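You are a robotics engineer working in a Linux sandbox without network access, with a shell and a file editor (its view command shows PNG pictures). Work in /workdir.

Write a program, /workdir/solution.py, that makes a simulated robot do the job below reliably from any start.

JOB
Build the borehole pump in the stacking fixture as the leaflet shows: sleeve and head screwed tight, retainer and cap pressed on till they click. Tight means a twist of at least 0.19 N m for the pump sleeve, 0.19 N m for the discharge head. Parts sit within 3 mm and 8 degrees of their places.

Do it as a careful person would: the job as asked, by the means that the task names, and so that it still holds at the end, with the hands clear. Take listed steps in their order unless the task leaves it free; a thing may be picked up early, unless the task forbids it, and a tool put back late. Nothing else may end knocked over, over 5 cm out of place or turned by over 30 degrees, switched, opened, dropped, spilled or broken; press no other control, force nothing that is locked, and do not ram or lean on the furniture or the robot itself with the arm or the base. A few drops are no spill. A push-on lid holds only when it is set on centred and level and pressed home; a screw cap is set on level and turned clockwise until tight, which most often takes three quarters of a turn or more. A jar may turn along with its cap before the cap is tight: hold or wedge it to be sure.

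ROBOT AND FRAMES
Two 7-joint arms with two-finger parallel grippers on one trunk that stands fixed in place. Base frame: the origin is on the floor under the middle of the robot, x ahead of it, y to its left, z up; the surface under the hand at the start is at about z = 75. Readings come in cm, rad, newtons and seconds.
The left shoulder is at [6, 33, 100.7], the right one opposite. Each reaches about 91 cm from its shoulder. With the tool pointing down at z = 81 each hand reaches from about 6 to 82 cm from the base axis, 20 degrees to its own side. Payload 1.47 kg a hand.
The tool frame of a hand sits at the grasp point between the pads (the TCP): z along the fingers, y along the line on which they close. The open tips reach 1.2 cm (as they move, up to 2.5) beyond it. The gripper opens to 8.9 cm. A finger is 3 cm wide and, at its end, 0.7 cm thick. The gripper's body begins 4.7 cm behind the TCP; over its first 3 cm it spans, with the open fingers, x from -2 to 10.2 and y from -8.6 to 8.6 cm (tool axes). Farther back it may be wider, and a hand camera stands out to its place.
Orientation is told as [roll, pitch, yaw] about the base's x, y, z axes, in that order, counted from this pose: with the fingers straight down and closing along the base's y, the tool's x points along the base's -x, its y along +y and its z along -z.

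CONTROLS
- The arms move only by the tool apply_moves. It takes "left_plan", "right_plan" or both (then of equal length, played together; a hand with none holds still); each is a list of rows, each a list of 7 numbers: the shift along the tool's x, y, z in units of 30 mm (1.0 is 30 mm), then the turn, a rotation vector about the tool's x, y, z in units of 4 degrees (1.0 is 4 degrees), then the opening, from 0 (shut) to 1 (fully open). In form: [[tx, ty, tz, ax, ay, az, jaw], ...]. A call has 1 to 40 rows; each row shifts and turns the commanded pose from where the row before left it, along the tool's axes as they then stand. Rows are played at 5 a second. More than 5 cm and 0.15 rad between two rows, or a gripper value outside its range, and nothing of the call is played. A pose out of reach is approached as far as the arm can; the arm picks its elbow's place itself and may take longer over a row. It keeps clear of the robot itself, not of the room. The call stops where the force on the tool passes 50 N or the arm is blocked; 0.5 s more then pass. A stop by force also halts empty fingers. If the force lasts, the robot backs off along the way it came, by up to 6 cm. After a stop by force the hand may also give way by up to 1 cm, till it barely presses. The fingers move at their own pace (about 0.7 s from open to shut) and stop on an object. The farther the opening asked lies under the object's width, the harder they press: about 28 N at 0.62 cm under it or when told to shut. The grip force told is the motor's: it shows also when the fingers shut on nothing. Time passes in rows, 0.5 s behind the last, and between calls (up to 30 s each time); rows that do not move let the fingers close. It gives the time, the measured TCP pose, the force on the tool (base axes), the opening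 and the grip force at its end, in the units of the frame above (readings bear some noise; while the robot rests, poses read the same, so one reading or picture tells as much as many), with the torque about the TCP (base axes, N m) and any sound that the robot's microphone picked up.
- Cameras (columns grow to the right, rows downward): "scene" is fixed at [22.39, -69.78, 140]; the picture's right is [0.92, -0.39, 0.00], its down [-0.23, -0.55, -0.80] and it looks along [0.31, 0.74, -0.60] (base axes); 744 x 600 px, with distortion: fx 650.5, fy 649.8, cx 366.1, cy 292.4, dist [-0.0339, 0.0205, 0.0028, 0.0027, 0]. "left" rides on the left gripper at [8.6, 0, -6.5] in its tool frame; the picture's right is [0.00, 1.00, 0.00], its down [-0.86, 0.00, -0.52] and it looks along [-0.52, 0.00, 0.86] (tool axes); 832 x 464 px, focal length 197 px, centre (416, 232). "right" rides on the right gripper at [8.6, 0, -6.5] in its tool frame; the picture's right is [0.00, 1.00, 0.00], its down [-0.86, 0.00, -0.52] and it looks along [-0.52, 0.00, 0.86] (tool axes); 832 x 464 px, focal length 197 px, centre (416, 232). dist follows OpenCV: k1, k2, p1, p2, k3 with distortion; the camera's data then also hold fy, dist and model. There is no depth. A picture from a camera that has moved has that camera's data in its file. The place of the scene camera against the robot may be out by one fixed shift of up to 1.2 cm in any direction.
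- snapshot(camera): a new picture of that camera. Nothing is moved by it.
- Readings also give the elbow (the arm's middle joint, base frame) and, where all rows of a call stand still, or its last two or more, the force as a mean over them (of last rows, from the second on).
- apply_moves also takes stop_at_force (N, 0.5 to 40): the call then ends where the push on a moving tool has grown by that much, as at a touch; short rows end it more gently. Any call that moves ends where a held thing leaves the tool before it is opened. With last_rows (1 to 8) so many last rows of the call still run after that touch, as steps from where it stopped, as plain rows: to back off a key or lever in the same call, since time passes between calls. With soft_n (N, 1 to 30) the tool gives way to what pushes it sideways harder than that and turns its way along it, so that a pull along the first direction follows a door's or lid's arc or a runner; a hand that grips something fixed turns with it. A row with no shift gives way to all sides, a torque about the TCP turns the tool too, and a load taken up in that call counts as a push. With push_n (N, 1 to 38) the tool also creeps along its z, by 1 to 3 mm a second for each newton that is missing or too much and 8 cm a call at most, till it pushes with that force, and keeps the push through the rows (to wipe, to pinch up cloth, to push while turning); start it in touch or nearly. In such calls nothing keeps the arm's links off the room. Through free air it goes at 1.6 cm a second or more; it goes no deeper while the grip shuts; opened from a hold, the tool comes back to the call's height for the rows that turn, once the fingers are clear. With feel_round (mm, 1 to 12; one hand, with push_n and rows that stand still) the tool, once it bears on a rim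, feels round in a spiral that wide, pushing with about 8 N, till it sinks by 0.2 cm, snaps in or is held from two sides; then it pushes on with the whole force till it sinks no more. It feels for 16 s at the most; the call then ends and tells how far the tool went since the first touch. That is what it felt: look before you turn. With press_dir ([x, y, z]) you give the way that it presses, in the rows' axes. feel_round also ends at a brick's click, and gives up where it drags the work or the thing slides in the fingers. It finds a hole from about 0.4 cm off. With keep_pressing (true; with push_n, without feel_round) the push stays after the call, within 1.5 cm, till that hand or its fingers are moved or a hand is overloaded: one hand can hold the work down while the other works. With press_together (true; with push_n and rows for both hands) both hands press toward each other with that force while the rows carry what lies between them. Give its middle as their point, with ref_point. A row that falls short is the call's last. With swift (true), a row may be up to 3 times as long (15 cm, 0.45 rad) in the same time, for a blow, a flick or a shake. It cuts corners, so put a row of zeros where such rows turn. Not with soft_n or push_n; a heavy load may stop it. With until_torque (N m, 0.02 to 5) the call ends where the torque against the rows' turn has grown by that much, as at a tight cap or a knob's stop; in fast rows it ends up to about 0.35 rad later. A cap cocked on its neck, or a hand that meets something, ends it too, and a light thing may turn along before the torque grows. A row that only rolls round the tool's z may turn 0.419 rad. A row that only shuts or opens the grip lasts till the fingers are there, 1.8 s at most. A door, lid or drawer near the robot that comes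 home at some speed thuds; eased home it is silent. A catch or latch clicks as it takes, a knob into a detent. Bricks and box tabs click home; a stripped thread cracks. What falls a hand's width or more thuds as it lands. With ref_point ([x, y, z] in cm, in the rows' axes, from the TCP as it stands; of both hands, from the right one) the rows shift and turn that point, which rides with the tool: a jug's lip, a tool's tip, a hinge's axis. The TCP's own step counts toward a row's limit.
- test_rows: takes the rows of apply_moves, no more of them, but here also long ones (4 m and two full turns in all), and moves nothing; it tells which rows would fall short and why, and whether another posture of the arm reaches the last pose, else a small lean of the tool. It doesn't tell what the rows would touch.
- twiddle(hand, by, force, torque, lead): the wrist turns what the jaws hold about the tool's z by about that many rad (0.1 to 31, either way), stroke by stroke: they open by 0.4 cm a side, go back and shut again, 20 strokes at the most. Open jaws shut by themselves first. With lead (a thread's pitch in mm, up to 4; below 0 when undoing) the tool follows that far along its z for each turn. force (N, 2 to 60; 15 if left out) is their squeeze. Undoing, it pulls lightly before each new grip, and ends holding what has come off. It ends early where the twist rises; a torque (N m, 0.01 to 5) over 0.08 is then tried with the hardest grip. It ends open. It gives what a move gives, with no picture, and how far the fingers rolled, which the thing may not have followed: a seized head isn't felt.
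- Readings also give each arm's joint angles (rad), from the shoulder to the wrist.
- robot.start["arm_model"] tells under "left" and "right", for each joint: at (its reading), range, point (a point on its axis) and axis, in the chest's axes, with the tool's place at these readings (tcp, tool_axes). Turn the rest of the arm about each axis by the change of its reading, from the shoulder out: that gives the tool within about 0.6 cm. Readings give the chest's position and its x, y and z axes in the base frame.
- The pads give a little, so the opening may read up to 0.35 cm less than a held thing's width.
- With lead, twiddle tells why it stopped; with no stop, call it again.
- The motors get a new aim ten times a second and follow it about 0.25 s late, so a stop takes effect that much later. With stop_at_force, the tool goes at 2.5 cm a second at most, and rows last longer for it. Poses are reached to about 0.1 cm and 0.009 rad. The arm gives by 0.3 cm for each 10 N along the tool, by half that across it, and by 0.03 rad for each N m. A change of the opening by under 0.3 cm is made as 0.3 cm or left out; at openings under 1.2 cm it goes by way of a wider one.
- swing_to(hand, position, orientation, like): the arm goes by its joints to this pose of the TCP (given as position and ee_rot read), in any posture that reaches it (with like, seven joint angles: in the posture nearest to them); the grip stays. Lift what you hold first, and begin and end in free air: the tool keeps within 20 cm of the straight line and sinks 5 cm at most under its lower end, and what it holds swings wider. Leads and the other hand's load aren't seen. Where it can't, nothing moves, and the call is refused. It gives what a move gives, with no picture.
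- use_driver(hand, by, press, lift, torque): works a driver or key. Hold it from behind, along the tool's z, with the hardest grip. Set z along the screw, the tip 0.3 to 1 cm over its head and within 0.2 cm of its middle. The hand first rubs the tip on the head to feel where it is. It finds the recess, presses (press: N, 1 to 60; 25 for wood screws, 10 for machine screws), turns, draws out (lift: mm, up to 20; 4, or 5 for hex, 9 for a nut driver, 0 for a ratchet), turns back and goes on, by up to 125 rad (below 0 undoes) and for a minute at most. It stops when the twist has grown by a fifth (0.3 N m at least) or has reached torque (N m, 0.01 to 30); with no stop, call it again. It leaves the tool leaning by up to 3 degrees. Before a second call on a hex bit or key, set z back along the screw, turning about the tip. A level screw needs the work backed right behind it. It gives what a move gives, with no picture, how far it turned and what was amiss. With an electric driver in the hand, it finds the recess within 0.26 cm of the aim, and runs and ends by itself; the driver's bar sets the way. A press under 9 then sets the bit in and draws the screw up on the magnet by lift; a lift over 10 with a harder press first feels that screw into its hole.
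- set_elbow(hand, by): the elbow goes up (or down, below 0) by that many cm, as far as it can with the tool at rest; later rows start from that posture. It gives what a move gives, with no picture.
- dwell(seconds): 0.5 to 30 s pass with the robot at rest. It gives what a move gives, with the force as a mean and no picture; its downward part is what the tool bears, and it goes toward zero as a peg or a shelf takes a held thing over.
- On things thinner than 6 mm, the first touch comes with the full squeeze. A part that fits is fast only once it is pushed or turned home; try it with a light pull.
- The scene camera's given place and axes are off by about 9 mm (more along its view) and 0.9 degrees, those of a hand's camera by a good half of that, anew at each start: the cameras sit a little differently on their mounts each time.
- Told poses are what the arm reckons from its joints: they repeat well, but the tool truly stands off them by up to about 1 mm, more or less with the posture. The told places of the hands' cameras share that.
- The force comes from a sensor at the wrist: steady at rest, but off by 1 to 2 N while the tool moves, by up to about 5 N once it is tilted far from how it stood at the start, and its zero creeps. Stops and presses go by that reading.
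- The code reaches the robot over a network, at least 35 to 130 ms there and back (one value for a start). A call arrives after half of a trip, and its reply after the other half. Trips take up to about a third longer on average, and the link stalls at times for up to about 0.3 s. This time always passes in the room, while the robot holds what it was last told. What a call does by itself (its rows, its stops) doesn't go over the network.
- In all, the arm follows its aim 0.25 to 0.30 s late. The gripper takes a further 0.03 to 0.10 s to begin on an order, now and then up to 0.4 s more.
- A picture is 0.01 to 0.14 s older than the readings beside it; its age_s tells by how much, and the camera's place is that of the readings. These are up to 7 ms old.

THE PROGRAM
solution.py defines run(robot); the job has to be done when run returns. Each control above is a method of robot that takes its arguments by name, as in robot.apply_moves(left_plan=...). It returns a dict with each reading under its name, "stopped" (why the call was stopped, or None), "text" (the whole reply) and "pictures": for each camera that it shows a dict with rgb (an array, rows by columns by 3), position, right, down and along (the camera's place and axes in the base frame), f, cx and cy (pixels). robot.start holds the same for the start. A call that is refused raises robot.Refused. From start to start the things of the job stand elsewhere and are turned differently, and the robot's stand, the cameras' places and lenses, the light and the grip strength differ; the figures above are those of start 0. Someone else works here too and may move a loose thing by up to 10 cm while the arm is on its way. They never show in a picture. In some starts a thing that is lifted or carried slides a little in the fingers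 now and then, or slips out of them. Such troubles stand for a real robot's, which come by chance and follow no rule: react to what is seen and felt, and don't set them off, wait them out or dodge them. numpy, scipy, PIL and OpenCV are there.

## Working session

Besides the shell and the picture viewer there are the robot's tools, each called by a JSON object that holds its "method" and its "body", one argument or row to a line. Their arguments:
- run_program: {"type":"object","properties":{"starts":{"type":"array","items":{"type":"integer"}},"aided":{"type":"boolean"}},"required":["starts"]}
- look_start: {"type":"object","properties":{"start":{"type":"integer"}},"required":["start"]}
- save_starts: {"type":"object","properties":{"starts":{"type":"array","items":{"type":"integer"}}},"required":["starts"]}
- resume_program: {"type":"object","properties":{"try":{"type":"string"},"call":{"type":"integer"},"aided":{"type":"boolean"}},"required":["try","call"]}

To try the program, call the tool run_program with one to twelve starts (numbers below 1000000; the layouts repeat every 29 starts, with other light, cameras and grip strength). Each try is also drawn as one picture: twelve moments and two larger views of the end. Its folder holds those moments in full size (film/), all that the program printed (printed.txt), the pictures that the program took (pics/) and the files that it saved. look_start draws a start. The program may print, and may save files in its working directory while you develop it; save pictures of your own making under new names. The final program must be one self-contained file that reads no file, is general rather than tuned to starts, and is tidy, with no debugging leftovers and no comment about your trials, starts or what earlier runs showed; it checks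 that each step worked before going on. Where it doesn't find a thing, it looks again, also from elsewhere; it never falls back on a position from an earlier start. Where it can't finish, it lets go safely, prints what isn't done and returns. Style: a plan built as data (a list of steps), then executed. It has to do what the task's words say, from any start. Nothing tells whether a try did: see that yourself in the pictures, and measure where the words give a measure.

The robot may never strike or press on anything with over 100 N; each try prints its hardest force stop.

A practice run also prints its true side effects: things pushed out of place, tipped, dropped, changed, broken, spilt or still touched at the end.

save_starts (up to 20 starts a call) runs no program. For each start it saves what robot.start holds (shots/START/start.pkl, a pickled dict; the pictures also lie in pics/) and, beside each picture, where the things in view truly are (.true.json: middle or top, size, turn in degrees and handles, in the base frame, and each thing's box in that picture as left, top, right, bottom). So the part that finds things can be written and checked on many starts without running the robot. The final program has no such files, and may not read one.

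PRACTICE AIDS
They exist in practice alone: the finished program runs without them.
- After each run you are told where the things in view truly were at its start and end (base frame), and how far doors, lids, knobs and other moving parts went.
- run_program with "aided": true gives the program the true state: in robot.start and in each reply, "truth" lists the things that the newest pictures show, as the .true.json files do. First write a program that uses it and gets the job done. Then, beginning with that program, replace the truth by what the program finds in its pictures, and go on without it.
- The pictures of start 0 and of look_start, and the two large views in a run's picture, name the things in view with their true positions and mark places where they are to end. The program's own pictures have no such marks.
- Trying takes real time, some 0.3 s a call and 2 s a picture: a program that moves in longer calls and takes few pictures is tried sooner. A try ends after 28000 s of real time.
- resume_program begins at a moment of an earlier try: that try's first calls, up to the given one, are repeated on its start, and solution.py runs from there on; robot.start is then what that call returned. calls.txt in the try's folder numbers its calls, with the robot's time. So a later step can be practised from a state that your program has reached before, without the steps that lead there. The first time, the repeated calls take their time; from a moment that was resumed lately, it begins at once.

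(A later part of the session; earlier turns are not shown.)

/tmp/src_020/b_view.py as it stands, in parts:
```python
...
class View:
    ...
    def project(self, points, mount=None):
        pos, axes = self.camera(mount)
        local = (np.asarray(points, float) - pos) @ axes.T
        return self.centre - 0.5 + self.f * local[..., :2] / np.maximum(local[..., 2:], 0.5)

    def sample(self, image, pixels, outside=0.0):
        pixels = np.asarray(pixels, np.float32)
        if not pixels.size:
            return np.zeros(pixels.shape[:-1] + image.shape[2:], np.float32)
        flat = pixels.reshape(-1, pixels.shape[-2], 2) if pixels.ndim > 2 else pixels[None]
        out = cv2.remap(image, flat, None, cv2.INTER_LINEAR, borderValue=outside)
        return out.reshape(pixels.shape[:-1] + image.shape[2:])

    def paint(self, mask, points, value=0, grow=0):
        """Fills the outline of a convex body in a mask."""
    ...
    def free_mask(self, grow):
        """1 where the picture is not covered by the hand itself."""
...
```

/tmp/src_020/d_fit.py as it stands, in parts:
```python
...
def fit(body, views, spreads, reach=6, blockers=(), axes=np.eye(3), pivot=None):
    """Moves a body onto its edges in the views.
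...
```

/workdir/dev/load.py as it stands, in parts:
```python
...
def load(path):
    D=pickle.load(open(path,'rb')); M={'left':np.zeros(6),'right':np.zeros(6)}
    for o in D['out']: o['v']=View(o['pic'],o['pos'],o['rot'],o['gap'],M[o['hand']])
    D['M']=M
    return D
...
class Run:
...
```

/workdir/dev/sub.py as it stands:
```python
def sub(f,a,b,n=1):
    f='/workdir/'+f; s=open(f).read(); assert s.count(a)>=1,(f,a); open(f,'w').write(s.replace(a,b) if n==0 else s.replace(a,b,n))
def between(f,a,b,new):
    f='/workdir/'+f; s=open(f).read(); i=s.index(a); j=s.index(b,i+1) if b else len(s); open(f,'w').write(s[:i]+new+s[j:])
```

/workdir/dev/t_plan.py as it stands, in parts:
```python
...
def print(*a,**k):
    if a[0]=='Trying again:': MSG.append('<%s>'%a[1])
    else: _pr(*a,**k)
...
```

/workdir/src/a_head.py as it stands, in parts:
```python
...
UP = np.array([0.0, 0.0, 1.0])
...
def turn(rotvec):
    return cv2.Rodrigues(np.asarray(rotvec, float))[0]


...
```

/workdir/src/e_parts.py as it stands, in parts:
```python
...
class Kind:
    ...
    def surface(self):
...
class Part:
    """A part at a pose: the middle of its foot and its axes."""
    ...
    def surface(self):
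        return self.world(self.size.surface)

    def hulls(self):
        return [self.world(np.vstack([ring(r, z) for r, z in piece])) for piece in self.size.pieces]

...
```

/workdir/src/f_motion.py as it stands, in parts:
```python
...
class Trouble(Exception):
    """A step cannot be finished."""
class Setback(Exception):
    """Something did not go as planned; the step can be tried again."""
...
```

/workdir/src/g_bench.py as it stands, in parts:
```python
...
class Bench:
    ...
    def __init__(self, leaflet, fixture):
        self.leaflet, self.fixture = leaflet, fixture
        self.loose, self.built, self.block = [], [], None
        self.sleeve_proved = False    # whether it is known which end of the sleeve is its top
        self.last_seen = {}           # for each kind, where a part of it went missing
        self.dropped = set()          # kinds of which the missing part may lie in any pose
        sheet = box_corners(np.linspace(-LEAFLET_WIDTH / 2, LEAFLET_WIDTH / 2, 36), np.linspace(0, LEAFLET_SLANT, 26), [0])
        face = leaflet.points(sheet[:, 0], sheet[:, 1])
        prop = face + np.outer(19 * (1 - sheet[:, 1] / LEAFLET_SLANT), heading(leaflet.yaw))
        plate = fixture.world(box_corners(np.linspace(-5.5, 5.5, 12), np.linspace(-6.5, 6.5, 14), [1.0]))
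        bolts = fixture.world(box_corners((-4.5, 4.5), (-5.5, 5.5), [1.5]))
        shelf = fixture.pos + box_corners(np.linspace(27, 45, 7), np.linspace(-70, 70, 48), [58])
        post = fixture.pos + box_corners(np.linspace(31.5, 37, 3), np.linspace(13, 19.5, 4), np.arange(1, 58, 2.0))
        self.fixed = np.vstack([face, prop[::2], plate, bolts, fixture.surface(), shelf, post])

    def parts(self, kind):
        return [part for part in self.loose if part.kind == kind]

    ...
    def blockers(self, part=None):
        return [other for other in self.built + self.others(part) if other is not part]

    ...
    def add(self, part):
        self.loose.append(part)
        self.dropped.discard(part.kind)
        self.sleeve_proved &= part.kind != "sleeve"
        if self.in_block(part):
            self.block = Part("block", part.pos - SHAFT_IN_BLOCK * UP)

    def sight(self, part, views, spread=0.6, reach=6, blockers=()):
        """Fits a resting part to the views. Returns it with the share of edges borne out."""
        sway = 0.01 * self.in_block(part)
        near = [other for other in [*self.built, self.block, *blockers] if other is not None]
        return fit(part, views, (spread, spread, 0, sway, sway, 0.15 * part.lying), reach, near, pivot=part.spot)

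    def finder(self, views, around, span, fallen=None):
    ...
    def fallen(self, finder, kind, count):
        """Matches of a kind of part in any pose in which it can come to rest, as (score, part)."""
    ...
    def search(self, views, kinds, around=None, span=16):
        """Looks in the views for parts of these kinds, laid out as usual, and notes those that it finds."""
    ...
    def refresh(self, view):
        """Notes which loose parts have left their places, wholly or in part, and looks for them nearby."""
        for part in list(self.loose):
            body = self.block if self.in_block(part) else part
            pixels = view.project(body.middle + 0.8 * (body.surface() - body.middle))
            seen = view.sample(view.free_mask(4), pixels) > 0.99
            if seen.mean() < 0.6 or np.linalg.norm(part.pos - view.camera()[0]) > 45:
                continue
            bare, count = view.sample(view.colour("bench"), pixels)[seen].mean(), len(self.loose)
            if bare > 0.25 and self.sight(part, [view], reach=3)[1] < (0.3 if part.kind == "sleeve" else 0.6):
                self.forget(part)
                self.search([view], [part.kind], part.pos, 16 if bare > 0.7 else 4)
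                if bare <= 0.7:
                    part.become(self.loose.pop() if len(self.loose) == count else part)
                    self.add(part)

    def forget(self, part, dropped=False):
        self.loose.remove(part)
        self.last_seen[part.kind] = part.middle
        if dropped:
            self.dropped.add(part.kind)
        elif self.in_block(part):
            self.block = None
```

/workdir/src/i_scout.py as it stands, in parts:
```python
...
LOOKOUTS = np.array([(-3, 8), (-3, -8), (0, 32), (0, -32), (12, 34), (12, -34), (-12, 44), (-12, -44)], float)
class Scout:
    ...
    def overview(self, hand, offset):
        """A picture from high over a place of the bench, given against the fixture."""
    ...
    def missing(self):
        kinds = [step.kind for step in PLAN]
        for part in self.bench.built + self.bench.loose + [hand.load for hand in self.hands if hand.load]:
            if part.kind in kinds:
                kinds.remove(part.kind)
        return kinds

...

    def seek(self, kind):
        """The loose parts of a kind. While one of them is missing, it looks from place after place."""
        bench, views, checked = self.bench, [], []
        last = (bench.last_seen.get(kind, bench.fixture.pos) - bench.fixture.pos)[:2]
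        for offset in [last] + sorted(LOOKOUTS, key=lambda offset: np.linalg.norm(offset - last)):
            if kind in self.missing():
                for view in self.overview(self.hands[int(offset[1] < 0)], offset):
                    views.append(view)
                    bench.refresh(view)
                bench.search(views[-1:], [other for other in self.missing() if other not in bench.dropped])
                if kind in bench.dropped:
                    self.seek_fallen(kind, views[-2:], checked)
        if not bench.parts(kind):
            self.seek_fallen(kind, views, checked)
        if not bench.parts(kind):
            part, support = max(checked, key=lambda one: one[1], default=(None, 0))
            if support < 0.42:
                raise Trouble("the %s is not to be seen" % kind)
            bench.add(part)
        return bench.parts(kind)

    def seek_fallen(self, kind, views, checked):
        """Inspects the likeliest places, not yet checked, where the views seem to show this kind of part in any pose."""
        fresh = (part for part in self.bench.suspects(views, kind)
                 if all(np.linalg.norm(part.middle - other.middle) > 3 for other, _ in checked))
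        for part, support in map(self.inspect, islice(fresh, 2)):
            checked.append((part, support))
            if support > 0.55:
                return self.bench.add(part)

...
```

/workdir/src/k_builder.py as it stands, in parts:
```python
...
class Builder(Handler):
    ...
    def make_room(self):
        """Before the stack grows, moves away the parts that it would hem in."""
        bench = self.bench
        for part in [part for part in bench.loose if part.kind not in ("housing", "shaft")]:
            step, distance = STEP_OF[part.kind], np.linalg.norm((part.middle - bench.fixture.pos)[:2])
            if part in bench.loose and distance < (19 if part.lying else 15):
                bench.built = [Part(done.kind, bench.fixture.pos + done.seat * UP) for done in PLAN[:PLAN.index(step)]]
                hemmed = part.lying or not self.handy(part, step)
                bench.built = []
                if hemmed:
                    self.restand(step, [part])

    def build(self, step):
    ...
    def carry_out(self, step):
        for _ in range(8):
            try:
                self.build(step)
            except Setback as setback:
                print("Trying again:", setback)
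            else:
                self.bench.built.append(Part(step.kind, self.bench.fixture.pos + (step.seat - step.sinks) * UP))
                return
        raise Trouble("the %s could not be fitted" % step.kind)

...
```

View /workdir/view/a.png

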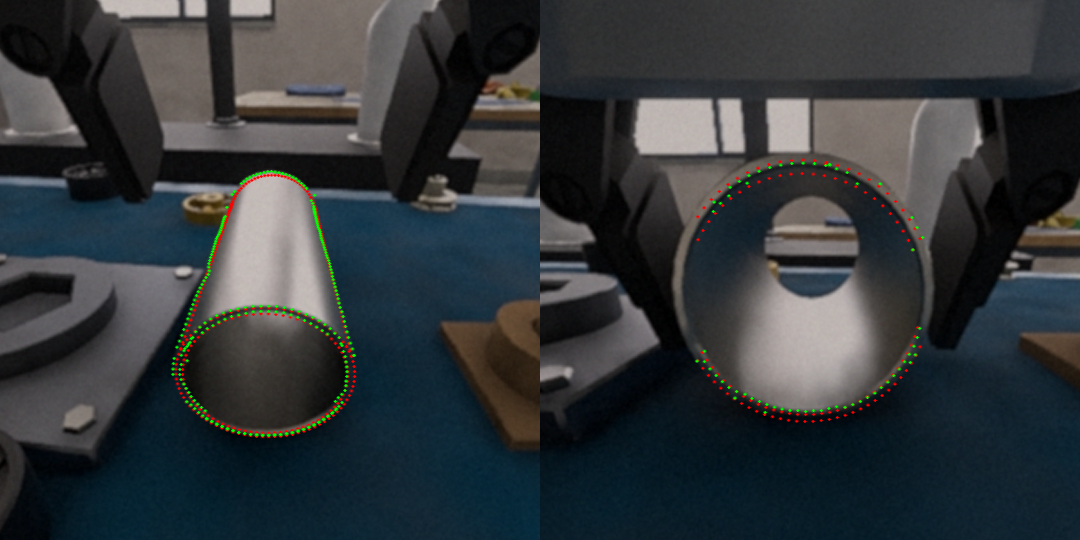

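```bash
cd /workdir && python3 - <<'EOF'
exec(open('dev/sub.py').read())
sub('src/g_bench.py','''        return fit(part, views, (spread, spread, 0, sway, sway, 0.15 * part.lying), reach, near, pivot=part.spot)
''','''        spreads = (spread, spread, 0.06 * part.lying, sway, sway, 0.15 * part.lying)
        fitted, support = fit(part, views, spreads, reach, near, pivot=part.spot)
        fitted.pos[2] = part.pos[2]
        return fitted, support
''')
sub('src/g_bench.py','''            pixels = view.project(body.middle + 0.8 * (body.surface() - body.middle))
            seen = view.sample(view.free_mask(4), pixels) > 0.99
''','''            pixels, mask = view.project(body.middle + 0.8 * (body.surface() - body.middle)), view.free_mask(4).copy()
            for mirror in [other for other in self.blockers(part) if other.kind in ("sleeve", "housing")]:
                view.paint(mask, mirror.hulls()[0], 0, 3)
            seen = view.sample(mask, pixels) > 0.99
''')
between('src/i_scout.py','''    def seek(self, kind):''','''    def seek_fallen(''','''    def look_for(self, kind, offset, views, checked):
        """Looks over a place of the bench for the missing parts, and for one of this kind that may have fallen."""
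        for view in self.overview(self.hands[int(offset[1] < 0)], offset):
            views.append(view)
            self.bench.refresh(view)
        self.bench.search(views[-1:], [other for other in self.missing() if other not in self.bench.dropped])
        if kind in self.bench.dropped:
            self.seek_fallen(kind, views[-2:], checked)

    def seek(self, kind):
        """The loose parts of a kind. While one of them is missing, it looks from place after place."""
        bench, views, checked = self.bench, [], []
        last = bench.last_seen.pop(kind, np.zeros(2))
        for other in list(bench.last_seen):
            offset = bench.last_seen.pop(other)
            if other in self.missing():
                self.look_for(other, offset, [], [])
        for offset in [last] + sorted(LOOKOUTS, key=lambda offset: np.linalg.norm(offset - last)):
            if kind in self.missing():
                self.look_for(kind, offset, views, checked)
        if not bench.parts(kind):
            self.seek_fallen(kind, views, checked)
        if not bench.parts(kind):
            part, support = max(checked, key=lambda one: one[1], default=(None, 0))
            if support < 0.42:
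                raise Trouble("the %s is not to be seen" % kind)
            bench.add(part)
        return bench.parts(kind)

''')
sub('src/g_bench.py','''        self.last_seen[part.kind] = part.middle
''','''        self.last_seen[part.kind] = (part.middle - self.fixture.pos)[:2]
''')
sub('src/g_bench.py','''# for each kind, where a part of it went missing''','''# for each kind, where against the fixture a part of it went missing''')
EOF
cat dev/sub.py; grep -n last_seen src/*.py dev/*.py; sed -n '/def look_for/,/def inspect/p' src/i_scout.py | tail -20
cat > dev/t_x.py <<'EOF'
exec(open('/workdir/dev/load.py').read())
for d in sorted(glob.glob('runs/022_*')):
    r=Run(d.split('/')[-1]); seen=set()
    for l in r.log:
        m=re.match(r'\[(\d+) .*fit sleeve r(4|7) sup (\S+) at (\[.*?\]) d (\[.*?\]) tilt (\[.*?\])',l)
        if not m or m[1] in seen or abs(eval(m[4])[2]-77.7)>0.05: continue
        seen.add(m[1]); v=r.view(int(m[1])); t=[t for t in v.truth if 'sleeve' in t['name']][0]
        yaw=np.arctan2(*eval(m[6])[::-1]); 
        p=Part('sleeve',np.array(eval(m[4]))-eval(m[5]),turn(yaw*UP)@turn([0,np.pi/2,0]))
        out=[]
        for z in (0,0.06):
            f,s=fit(p,[v],(0.6,0.6,z,0,0,0.15),int(m[2]),pivot=p.spot); out.append('%.2f %s'%(s,(f.middle-t['centre']).round(2)))
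        print(d[-7:],m[1],m[2],*out)
EOF
python3 dev/t_x.py
```

```text
def sub(f,a,b,n=1):
    f='/workdir/'+f; s=open(f).read(); assert s.count(a)>=1,(f,a); open(f,'w').write(s.replace(a,b) if n==0 else s.replace(a,b,n))
def between(f,a,b,new):
    f='/workdir/'+f; s=open(f).read(); i=s.index(a); j=s.index(b,i+1) if b else len(s); open(f,'w').write(s[:i]+new+s[j:])
src/g_bench.py:12:        self.last_seen = {}           # for each kind, where against the fixture a part of it went missing
src/g_bench.py:181:        self.last_seen[part.kind] = (part.middle - self.fixture.pos)[:2]
src/i_scout.py:154:        last = bench.last_seen.pop(kind, np.zeros(2))
src/i_scout.py:155:        for other in list(bench.last_seen):
src/i_scout.py:156:            offset = bench.last_seen.pop(other)
                self.look_for(kind, offset, views, checked)
        if not bench.parts(kind):
            self.seek_fallen(kind, views, checked)
        if not bench.parts(kind):
            part, support = max(checked, key=lambda one: one[1], default=(None, 0))
            if support < 0.42:
                raise Trouble("the %s is not to be seen" % kind)
            bench.add(part)
        return bench.parts(kind)

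    def seek_fallen(self, kind, views, checked):
        """Inspects the likeliest places, not yet checked, where the views seem to show this kind of part in any pose."""
        fresh = (part for part in self.bench.suspects(views, kind)
                 if all(np.linalg.norm(part.middle - other.middle) > 3 for other, _ in checked))
        for part, support in map(self.inspect, islice(fresh, 2)):
            checked.append((part, support))
            if support > 0.55:
                return self.bench.add(part)

    def inspect(self, part):
start33 28 7 0.66 [-0.13 -0.11  0.  ] 0.76 [-0.03 -0.11  0.13]
start33 31 4 0.26 [-0.11 -0.72  0.  ] 0.24 [-0.02 -0.74  0.03]
start33 271 7 0.69 [-0.15 -0.09  0.  ] 0.79 [-0.08 -0.1   0.08]
start33 274 4 0.25 [-0.42 -0.34  0.  ] 0.30 [-0.25 -0.42  0.14]
start36 29 7 0.70 [-0.12 -0.02  0.  ] 0.72 [-0.09  0.01  0.09]
start36 32 4 0.58 [-0.08 -0.06  0.  ] 0.74 [-0.    0.06  0.16]
start38 30 7 0.83 [ 0.06 -0.12  0.  ] 0.89 [ 0.06 -0.08  0.07]
start38 33 4 0.67 [-0.03 -0.16  0.  ] 0.89 [ 0.04 -0.09  0.07]
start39 226 7 0.83 [0.06 0.   0.  ] 0.84 [0.06 0.01 0.04]
start39 229 4 0.83 [0.04 0.02 0.  ] 0.83 [ 0.06 -0.05  0.08]
start39 275 7 0.82 [-0.09  0.1   0.  ] 0.87 [-0.07  0.11  0.1 ]
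start39 278 4 0.65 [-0.01  0.16  0.  ] 0.78 [-0.17  0.03  0.19]
start45 30 7 0.74 [-0.04 -0.08  0.  ] 0.77 [-0.05 -0.07  0.09]
start45 33 4 0.54 [-0.17 -0.02  0.  ] 0.76 [-0.07 -0.04  0.09]
start47 279 7 0.76 [-0.03 -0.02  0.  ] 0.81 [-0.03 -0.05  0.1 ]
start47 282 4 0.52 [-0.04 -0.12  0.  ] 0.83 [-0.01 -0.04  0.08]
start47 327 7 0.76 [ 0.   -0.06  0.  ] 0.90 [-0.03 -0.03  0.11]
start47 330 4 0.45 [ 0.02 -0.12  0.  ] 0.68 [ 0.05 -0.23 -0.14]
start48 248 7 0.74 [-0.21  0.05  0.  ] 0.85 [-0.19  0.04  0.13]
start48 251 4 0.61 [-0.1  -0.02  0.  ] 0.82 [-0.18  0.05  0.11]
start54 282 7 0.69 [-0.07  0.1   0.  ] 0.81 [-0.04  0.08  0.14]
start54 285 4 0.58 [0.05 0.02 0.  ] 0.76 [-0.05  0.1   0.12]
start54 332 7 0.67 [-0.15 -0.04  0.  ] 0.81 [-0.13 -0.01  0.12]
start54 335 4 0.52 [-0.07  0.15  0.  ] 0.82 [-0.13 -0.03  0.15]
start56 231 7 0.91 [-0.   -0.11  0.  ] 0.90 [-0.01 -0.09  0.1 ]
start56 234 4 0.56 [-0.01 -0.    0.  ] 0.88 [ 0.03 -0.14  0.17]
start56 279 7 0.71 [-0.08 -0.01  0.  ] 0.82 [-0.05 -0.03  0.14]
start56 282 4 0.55 [ 0.04 -0.12  0.  ] 0.85 [-0.07 -0.03  0.13]
start57 378 7 0.65 [ 0.16 -0.13  0.  ] 0.87 [ 0.19 -0.04  0.3 ]
start57 381 4 0.49 [0.19 0.26 0.  ] 0.81 [ 0.22 -0.09  0.32]
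```

```bash
cd /workdir && cat > dev/t_x.py <<'EOF'
exec(open('/workdir/dev/load.py').read())
for d in sorted(glob.glob('runs/022_*')+glob.glob('runs/020_*')):
    r=Run(d.split('/')[-1]); seen=set(); p=None
    for l in r.log:
        m=re.match(r'\[(\d+) .*fit sleeve r(4|7) sup (\S+) at (\[.*?\]) d (\[.*?\]) tilt (\[.*?\])',l)
        if not m or m[1] in seen or abs(eval(m[4])[2]-77.7)>0.05: continue
        seen.add(m[1]); v=r.view(int(m[1])); t=[t for t in v.truth if 'sleeve' in t['name']][0]
        yaw=np.arctan2(*eval(m[6])[::-1]); out=[]
        if m[2]=='7':
            p=Part('sleeve',np.array(eval(m[4]))-eval(m[5]),turn(yaw*UP)@turn([0,np.pi/2,0]))
            p,s0=fit(p,[v],(0.6,0.6,0.06,0,0,0.15),7,pivot=p.spot); p.pos[2]=77.7
            continue
        if p is None: continue
        for reach,sp,ys in ((4,0.6,0.15),(7,0.6,0.15),(7,0.2,0.02)):
            f,s=fit(p,[v],(sp,sp,0.06,0,0,ys),reach,pivot=p.spot); out.append('| %.2f %s'%(s,(f.middle-t['centre'])[:2].round(2)))
        print(d[-11:],m[1],'%.2f'%s0,(p.middle-t['centre'])[:2].round(2),*out)
EOF
python3 dev/t_x.py
```

```text
/020_start0 377 0.82 [0.1  0.11] | 0.79 [0.08 0.15] | 0.79 [0.08 0.15] | 0.79 [0.08 0.15]
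/020_start0 394 0.86 [0.01 0.14] | 0.80 [-0.   0.2] | 0.80 [-0.   0.2] | 0.80 [-0.   0.2]
/020_start0 476 0.89 [-0.06  0.15] | 0.89 [-0.02  0.13] | 0.89 [-0.02  0.13] | 0.89 [-0.02  0.13]
020_start19 281 0.82 [-0.25  0.16] | 0.80 [-0.25  0.17] | 0.80 [-0.25  0.17] | 0.80 [-0.25  0.17]
020_start19 298 0.84 [-0.19  0.19] | 0.83 [-0.18  0.18] | 0.83 [-0.18  0.18] | 0.83 [-0.18  0.18]
020_start19 315 0.82 [-0.19  0.12] | 0.83 [-0.2  0.1] | 0.83 [-0.2  0.1] | 0.83 [-0.2  0.1]
020_start19 332 0.81 [ 0.07 -0.04] | 0.93 [ 0.02 -0.05] | 0.93 [ 0.02 -0.05] | 0.93 [ 0.02 -0.05]
020_start19 397 0.82 [-0.   -0.01] | 0.90 [-0.03 -0.02] | 0.90 [-0.03 -0.02] | 0.90 [-0.03 -0.02]
020_start23 33 0.89 [-0.21 -0.11] | 0.86 [-0.24 -0.09] | 0.86 [-0.24 -0.09] | 0.86 [-0.24 -0.09]
020_start23 447 0.82 [-0.12 -0.1 ] | 0.69 [-0.11 -0.08] | 0.69 [-0.11 -0.08] | 0.69 [-0.11 -0.08]
020_start23 463 0.80 [-0.16 -0.08] | 0.80 [-0.09 -0.06] | 0.80 [-0.09 -0.06] | 0.81 [-0.09 -0.06]
020_start24 262 0.81 [0.06 0.02] | 0.88 [0.04 0.09] | 0.88 [0.04 0.09] | 0.88 [0.04 0.09]
020_start24 279 0.89 [0.07 0.06] | 0.53 [ 0.02 -0.05] | 0.53 [ 0.02 -0.05] | 0.53 [ 0.02 -0.05]
020_start24 326 0.79 [-0.06 -0.02] | 0.83 [-0.05  0.02] | 0.83 [-0.05  0.02] | 0.83 [-0.05  0.02]
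020_start24 343 0.85 [ 0.04 -0.  ] | 0.67 [-0.01 -0.04] | 0.67 [-0.01 -0.04] | 0.67 [-0.01 -0.02]
020_start24 377 0.77 [-0.01  0.04] | 0.84 [-0.05  0.05] | 0.84 [-0.05  0.05] | 0.84 [-0.05  0.05]
020_start24 428 0.84 [-0.    0.03] | 0.84 [-0.02  0.  ] | 0.84 [-0.02  0.  ] | 0.84 [-0.02  0.  ]
020_start26 273 0.88 [-0.08  0.08] | 0.80 [-0.08  0.08] | 0.80 [-0.08  0.08] | 0.80 [-0.08  0.08]
020_start26 293 0.80 [0.  0.1] | 0.77 [-0.02  0.11] | 0.76 [-0.02  0.11] | 0.76 [-0.02  0.11]
020_start28 369 0.82 [ 0.01 -0.2 ] | 0.85 [ 0.02 -0.25] | 0.85 [ 0.02 -0.25] | 0.85 [ 0.02 -0.25]
022_start33 31 0.76 [-0.03 -0.11] | 0.55 [-0.16 -0.21] | 0.53 [-0.17 -0.  ] | 0.52 [-0.16 -0.09]
022_start33 274 0.79 [-0.08 -0.1 ] | 0.66 [-0.14 -0.  ] | 0.66 [-0.14 -0.  ] | 0.63 [-0.14 -0.02]
022_start36 32 0.72 [-0.09  0.01] | 0.75 [-0.    0.06] | 0.75 [-0.    0.06] | 0.75 [-0.    0.06]
022_start38 33 0.89 [ 0.06 -0.08] | 0.86 [ 0.04 -0.09] | 0.86 [ 0.04 -0.09] | 0.86 [ 0.04 -0.09]
022_start39 229 0.84 [0.06 0.01] | 0.83 [ 0.06 -0.05] | 0.83 [ 0.06 -0.05] | 0.83 [ 0.06 -0.05]
022_start39 278 0.87 [-0.07  0.11] | 0.78 [-0.17  0.03] | 0.78 [-0.17  0.03] | 0.78 [-0.17  0.03]
022_start45 33 0.77 [-0.05 -0.07] | 0.76 [-0.07 -0.04] | 0.76 [-0.07 -0.04] | 0.76 [-0.07 -0.04]
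022_start47 282 0.81 [-0.03 -0.05] | 0.83 [-0.01 -0.04] | 0.83 [-0.01 -0.04] | 0.83 [-0.01 -0.04]
022_start47 330 0.90 [-0.03 -0.03] | 0.69 [ 0.05 -0.22] | 0.69 [ 0.05 -0.22] | 0.66 [ 0.04 -0.21]
022_start48 251 0.85 [-0.19  0.04] | 0.83 [-0.19  0.05] | 0.83 [-0.19  0.05] | 0.83 [-0.18  0.05]
022_start54 285 0.81 [-0.04  0.08] | 0.76 [-0.05  0.1 ] | 0.76 [-0.05  0.1 ] | 0.76 [-0.05  0.1 ]
022_start54 335 0.81 [-0.13 -0.01] | 0.83 [-0.13 -0.04] | 0.82 [-0.14 -0.06] | 0.82 [-0.14 -0.06]
022_start56 234 0.90 [-0.01 -0.09] | 0.89 [ 0.03 -0.14] | 0.89 [ 0.03 -0.14] | 0.89 [ 0.03 -0.14]
022_start56 282 0.82 [-0.05 -0.03] | 0.84 [-0.07 -0.03] | 0.84 [-0.07 -0.03] | 0.84 [-0.07 -0.03]
022_start57 381 0.87 [ 0.19 -0.04] | 0.81 [ 0.22 -0.09] | 0.81 [ 0.22 -0.09] | 0.81 [ 0.22 -0.09]
```

```bash
cd /workdir && python3 - <<'EOF'
exec(open('dev/sub.py').read())
sub('src/i_scout.py','''    def seek(self, kind):
        """The loose parts of a kind. While one of them is missing, it looks from place after place."""
        bench, views, checked = self.bench, [], []
        last = bench.last_seen.pop(kind, np.zeros(2))
        for other in list(bench.last_seen):
            offset = bench.last_seen.pop(other)
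            if other in self.missing():
                self.look_for(other, offset, [], [])
''','''    def catch_up(self):
        """Looks once over each place from which a part has gone missing."""
        for kind in list(self.bench.last_seen):
            offset = self.bench.last_seen.pop(kind)
            if kind in self.missing():
                self.look_for(kind, offset, [], [])

    def seek(self, kind):
        """The loose parts of a kind. While one of them is missing, it looks from place after place."""
        bench, views, checked = self.bench, [], []
        last = bench.last_seen.pop(kind, np.zeros(2))
        self.catch_up()
''')
sub('src/i_scout.py','''        self.bench.refresh(view)
        if part not in self.bench.loose:
            raise Setback("the %s has been moved" % part.kind)
''','''        expected = part.middle
        self.bench.refresh(view)
        if part not in self.bench.loose or np.linalg.norm(part.middle - expected) > 1.2:
            part.tried.clear()
            raise Setback("the %s has been moved" % part.kind)
''')
sub('src/k_builder.py','''        bench = self.bench
        for part in [part for part in bench.loose if part.kind not in ("housing", "shaft")]:''','''        self.catch_up()
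        bench = self.bench
        for part in [part for part in bench.loose if part.kind not in ("housing", "shaft")]:''')
sub('src/k_builder.py','''        for _ in range(8):
            try:
                self.build(step)''','''        for _ in range(12):
            try:
                self.build(step)''')
EOF
./build.sh; cat src/c_survey.py
```

```text
2189 solution.py

# ---------------------------------------------------------------- finding things on the bench

@dataclass
class Leaflet:
    """The leaning leaflet: the middle of its foot, and the heading along which it leans back."""
    foot: np.ndarray
    yaw: float

    def points(self, across, up):
        back, side = heading(self.yaw), heading(self.yaw + np.pi / 2)
        slant = back * np.sin(LEAFLET_LEAN) + UP * np.cos(LEAFLET_LEAN)
        return self.foot + np.multiply.outer(across, side) + np.multiply.outer(up, slant)

    def corners(self):
        half = LEAFLET_WIDTH / 2
        face = self.points(np.array([-half, half, -half, half]), np.array([0, 0, LEAFLET_SLANT, LEAFLET_SLANT]))
        return np.vstack([face, face[:2] + 19 * heading(self.yaw)])


def find_leaflet(views):
    """Fits the white sheet's lower and side edges."""
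    half = LEAFLET_WIDTH / 2
    across, up = np.linspace(-half + 1, half - 1, 21), np.linspace(1, 22, 10)
    layers = [(v, v.colour("white"), v.free_mask(14)) for v in views]

    def score(poses, step):
        inner, outer = [], []
        for x, y, yaw in poses:
            sheet = Leaflet(np.array([x, y, BENCH_Z + 0.2]), yaw)
            for store, d in ((inner, step), (outer, -step)):
                store.append(np.vstack([sheet.points(across, np.full(21, d)),
                                        sheet.points(np.full(10, half - d), up),
                                        sheet.points(np.full(10, d - half), up)]))
        total, count = 0.0, 8.0
        for view, white, free in layers:
            a, b = view.project(np.array(inner)), view.project(np.array(outer))
            seen = view.sample(free, a) * view.sample(free, b)
            total = total + ((view.sample(white, a) - view.sample(white, b)) * seen).sum(1)
            count = count + seen.sum(1)
        return total / count

    def grid(centre, spans, steps):
        axes = [c + np.arange(-s, s + 1e-6, d) for c, s, d in zip(centre, spans, steps)]
        return np.stack(np.meshgrid(*axes), -1).reshape(-1, 3)

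    best = np.array([68.0, 0.0, 0.0])
    for spans, steps, step in (((26, 36, 0.3), (2, 3, 0.1), 2.0), ((2.4, 3.2, 0.1), (0.6, 0.8, 0.025), 0.9),
                               ((0.6, 0.8, 0.025), (0.2, 0.2, 0.008), 0.5)):
        poses = grid(best, spans, steps)
        scores = score(poses, step)
        best = poses[scores.argmax()]
    return Leaflet(np.array([best[0], best[1], BENCH_Z + 0.2]), best[2])


def ring(radius, z, count=12):
    return radius * heading(np.arange(count) * 2 * np.pi / count) + z * UP


def outline_pairs(low, high):
    """Pairs of points around a body of which at least one shows what lies beside it, from any side."""
    return np.stack([low, high], 1)


def round_pattern(inside, outside):
    """inside: (colour, radius, height) rings that show that colour; outside: (radius, height) of foot and top."""
    rings = [(colour, ring(r, z)) for colour, r, z in inside]
    return rings, outline_pairs(ring(*outside[0]), ring(*outside[1]))


def sleeve_pattern(yaw):
    along, side = heading(yaw), heading(yaw + np.pi / 2)
    grid = np.array([a * along + b * side for a in np.linspace(-6, 6, 7) for b in (-1.9, 0, 1.9)])
    edge = np.array([a * along + b * side for a in np.linspace(-5, 5, 5) for b in (-3.6, 3.6)]
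                    + [a * along + b * side for a in (-7.6, 7.6) for b in (-1, 0, 1)])
    return [("steel", grid + 2.7 * UP), ("white", grid[1::3] + 4.5 * UP)], outline_pairs(edge + UP, edge + 4.4 * UP)


def fixture_pattern():
    grid = box_corners(np.linspace(-4.7, 4.7, 6), np.linspace(-5.7, 5.7, 7), [1.0])
    edge = np.vstack([box_corners((-6.4, 6.4), np.linspace(-5, 5, 5), [0]),
                      box_corners(np.linspace(-4, 4, 5), (-7.4, 7.4), [0])])
    return [("grey", grid)], outline_pairs(edge, edge + UP)


PATTERNS = {
    "cap": round_pattern([("red", 0.6, 1.3), ("red", 1.7, 0.8)], [(2.8, 0), (2.8, 1.3)]),
    "retainer": round_pattern([("green", 1.1, 1.8), ("green", 1.45, 1.3)], [(2.2, 0.4), (2.4, 1.8)]),
    "bearing": round_pattern([("yellow", 2.2, 0.7), ("yellow", 2.2, 1.1), ("yellow", 0.7, 1.4)],
                             [(3.0, 0), (3.0, 1.3)]),
    "head": round_pattern([("yellow", 1.7, 5.0), ("yellow", 1.7, 4.0), ("yellow", 2.4, 2.8)], [(3.4, 1.5), (2.7, 5)]),
    "shaft": round_pattern([("wood", 1.4, 2.2), ("wood", 1.8, 1.0), ("wood", 2.6, 0.6)], [(4.6, 0), (4.6, 0.6)]),
    "diffuser": round_pattern([("black", 1.3, 2.3), ("black", 2.0, 2.3), ("black", 2.0, 0.8)], [(3.0, 0), (3.0, 2.4)]),
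    "housing": round_pattern([("white", 1.5, 5.6), ("white", 2.0, 5.6), ("steel", 2.4, 4.4), ("steel", 2.2, 2.4)],
                             [(3.4, 1.2), (3.4, 5.2)]),
    "sleeve": round_pattern([("dark", 0.9, 13.4), ("dark", 1.9, 13.4)], [(3.3, 13.4), (3.6, 13.4)]),
    "impeller": round_pattern([("white", 1.6, 0.9), ("white", 1.35, 0.9), ("steel", 0.7, 2.0)], [(2.6, 0), (2.6, 1)]),
    "poppet": round_pattern([("white", 0.9, 0.9), ("white", 0.3, 2.2), ("white", 0.3, 3.4)], [(1.85, 0.8), (1.2, 3.7)]),
}
SURROUND = {"cap": "red", "retainer": "green", "bearing": "yellow", "head": "yellow", "shaft": "wood",
            "diffuser": "black", "sleeve": "dark"}


class Finder:
    """Matches the parts' patterns against some views, on a grid of places over the bench."""
    CELL = 0.4

    def __init__(self, views, low, high, screens=()):
        self.views, self.pad = views, int(9 / self.CELL)
        self.xs, self.ys = (np.arange(low[i] - 9, high[i] + 9, self.CELL) for i in (0, 1))
        self.plane = np.stack(np.meshgrid(self.xs, self.ys, [BENCH_Z], indexing="ij"), -1)[:, :, 0]
        self.free = [v.free_mask(4 if v.mount.any() else 14).copy() for v in views]
        self.taken = [np.zeros_like(f) for f in self.free]
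        for view, free in zip(views, self.free):
            for screen in list(screens) + view.screens:
                view.paint(free, screen, 0, 1)
        self.layers = {}

    def end_at(self, edge):
        """Leaves out what the views show on the robot's side of the bench's edge."""
        for view, free in zip(self.views, self.free):
            eye, axes = view.camera()
            across, down, along = axes @ [eye[2] - BENCH_Z, 0, edge - eye[0]]
            rows, columns = np.indices(free.shape)
            free *= across * (columns - view.centre[0]) + down * (rows - view.centre[1]) + along * view.f > 0

    def explain(self, *bodies):
        """Marks convex bodies as known, so that their pixels count for no other part."""
        for view, taken in zip(self.views, self.taken):
            for body in bodies:
                view.paint(taken, body, 1, 1)
        self.layers = {}

    def layer(self, index, colour, point):
        """What the view shows at this offset from each place of the grid."""
        height = round(point[2] * 5) / 5
        key = (index, colour, height)
        if key not in self.layers:
            view, free, taken = self.views[index], self.free[index], self.taken[index]
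            if colour == "seen":
                image = free * (1 - 0.6 * taken)
            elif colour == "thing":
                image = free * (1 - taken) * (1 - view.colour("bench")) * (1 - view.colour("black"))
            else:
                image = free * (1 - taken) * view.colour(colour)
            self.layers[key] = view.sample(image, view.project(self.plane + height * UP))
        i, j = self.pad + int(round(point[0] / self.CELL)), self.pad + int(round(point[1] / self.CELL))
        return self.layers[key][i:i + len(self.xs) - 2 * self.pad, j:j + len(self.ys) - 2 * self.pad]

    def scores(self, pattern, surround="thing"):
        rings, pairs = pattern
        total, weights = 0.0, 0.02
        for index, view in enumerate(self.views):
            shown = np.mean([np.mean([self.layer(index, c, p) for p in points], 0) for c, points in rings], 0)
            seen = np.mean([np.mean([self.layer(index, "seen", p) for p in points[::2]], 0) for _, points in rings], 0)
            beside = np.mean([np.minimum(self.layer(index, surround, a), self.layer(index, surround, b))
                              for a, b in pairs], 0)
            sight = self.plane[self.pad:-self.pad, self.pad:-self.pad] - view.camera()[0]
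            steep = (sight[..., 2] ** 2 / (sight ** 2).sum(-1)) ** 1.5
            weight = steep * ramp(seen, 0.3, 1.0) ** 2
            total = total + weight * (shown / np.maximum(seen, 0.3) - beside)
            weights = weights + weight
        return total / weights

    def peaks(self, scores, count, apart=3.5):
        """The best places of a score map, as (position, score)."""
        scores, found = ndimage.gaussian_filter(scores, 0.6), []
        places = self.plane[self.pad:-self.pad, self.pad:-self.pad]
        for _ in range(count):
            best = np.unravel_index(scores.argmax(), scores.shape)
            found.append((places[best].copy(), float(scores[best])))
            scores[np.linalg.norm(places - places[best], axis=-1) < apart] = -1
        return found

    def find(self, kind, count=1):
        """The best matches of a standing part, as (place on the bench, score)."""
        pattern = fixture_pattern() if kind == "fixture" else PATTERNS[kind]
        return self.peaks(self.scores(pattern, "grey" if kind == "fixture" else SURROUND.get(kind, "thing")), count)

    def find_turned(self, patterns, surround, count):
        """The best matches among the patterns of several headings, as (place, score, scores of the headings)."""
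        scores = np.array([self.scores(pattern, surround) for pattern in patterns])
        found = []
        for place, score in self.peaks(scores.max(0), count, 6.0):
            i, j = np.round((place - self.plane[self.pad, self.pad])[:2] / self.CELL).astype(int)
            found.append((place, score, scores[:, max(i - 1, 0):i + 2, max(j - 1, 0):j + 2].max((1, 2))))
        return found
```

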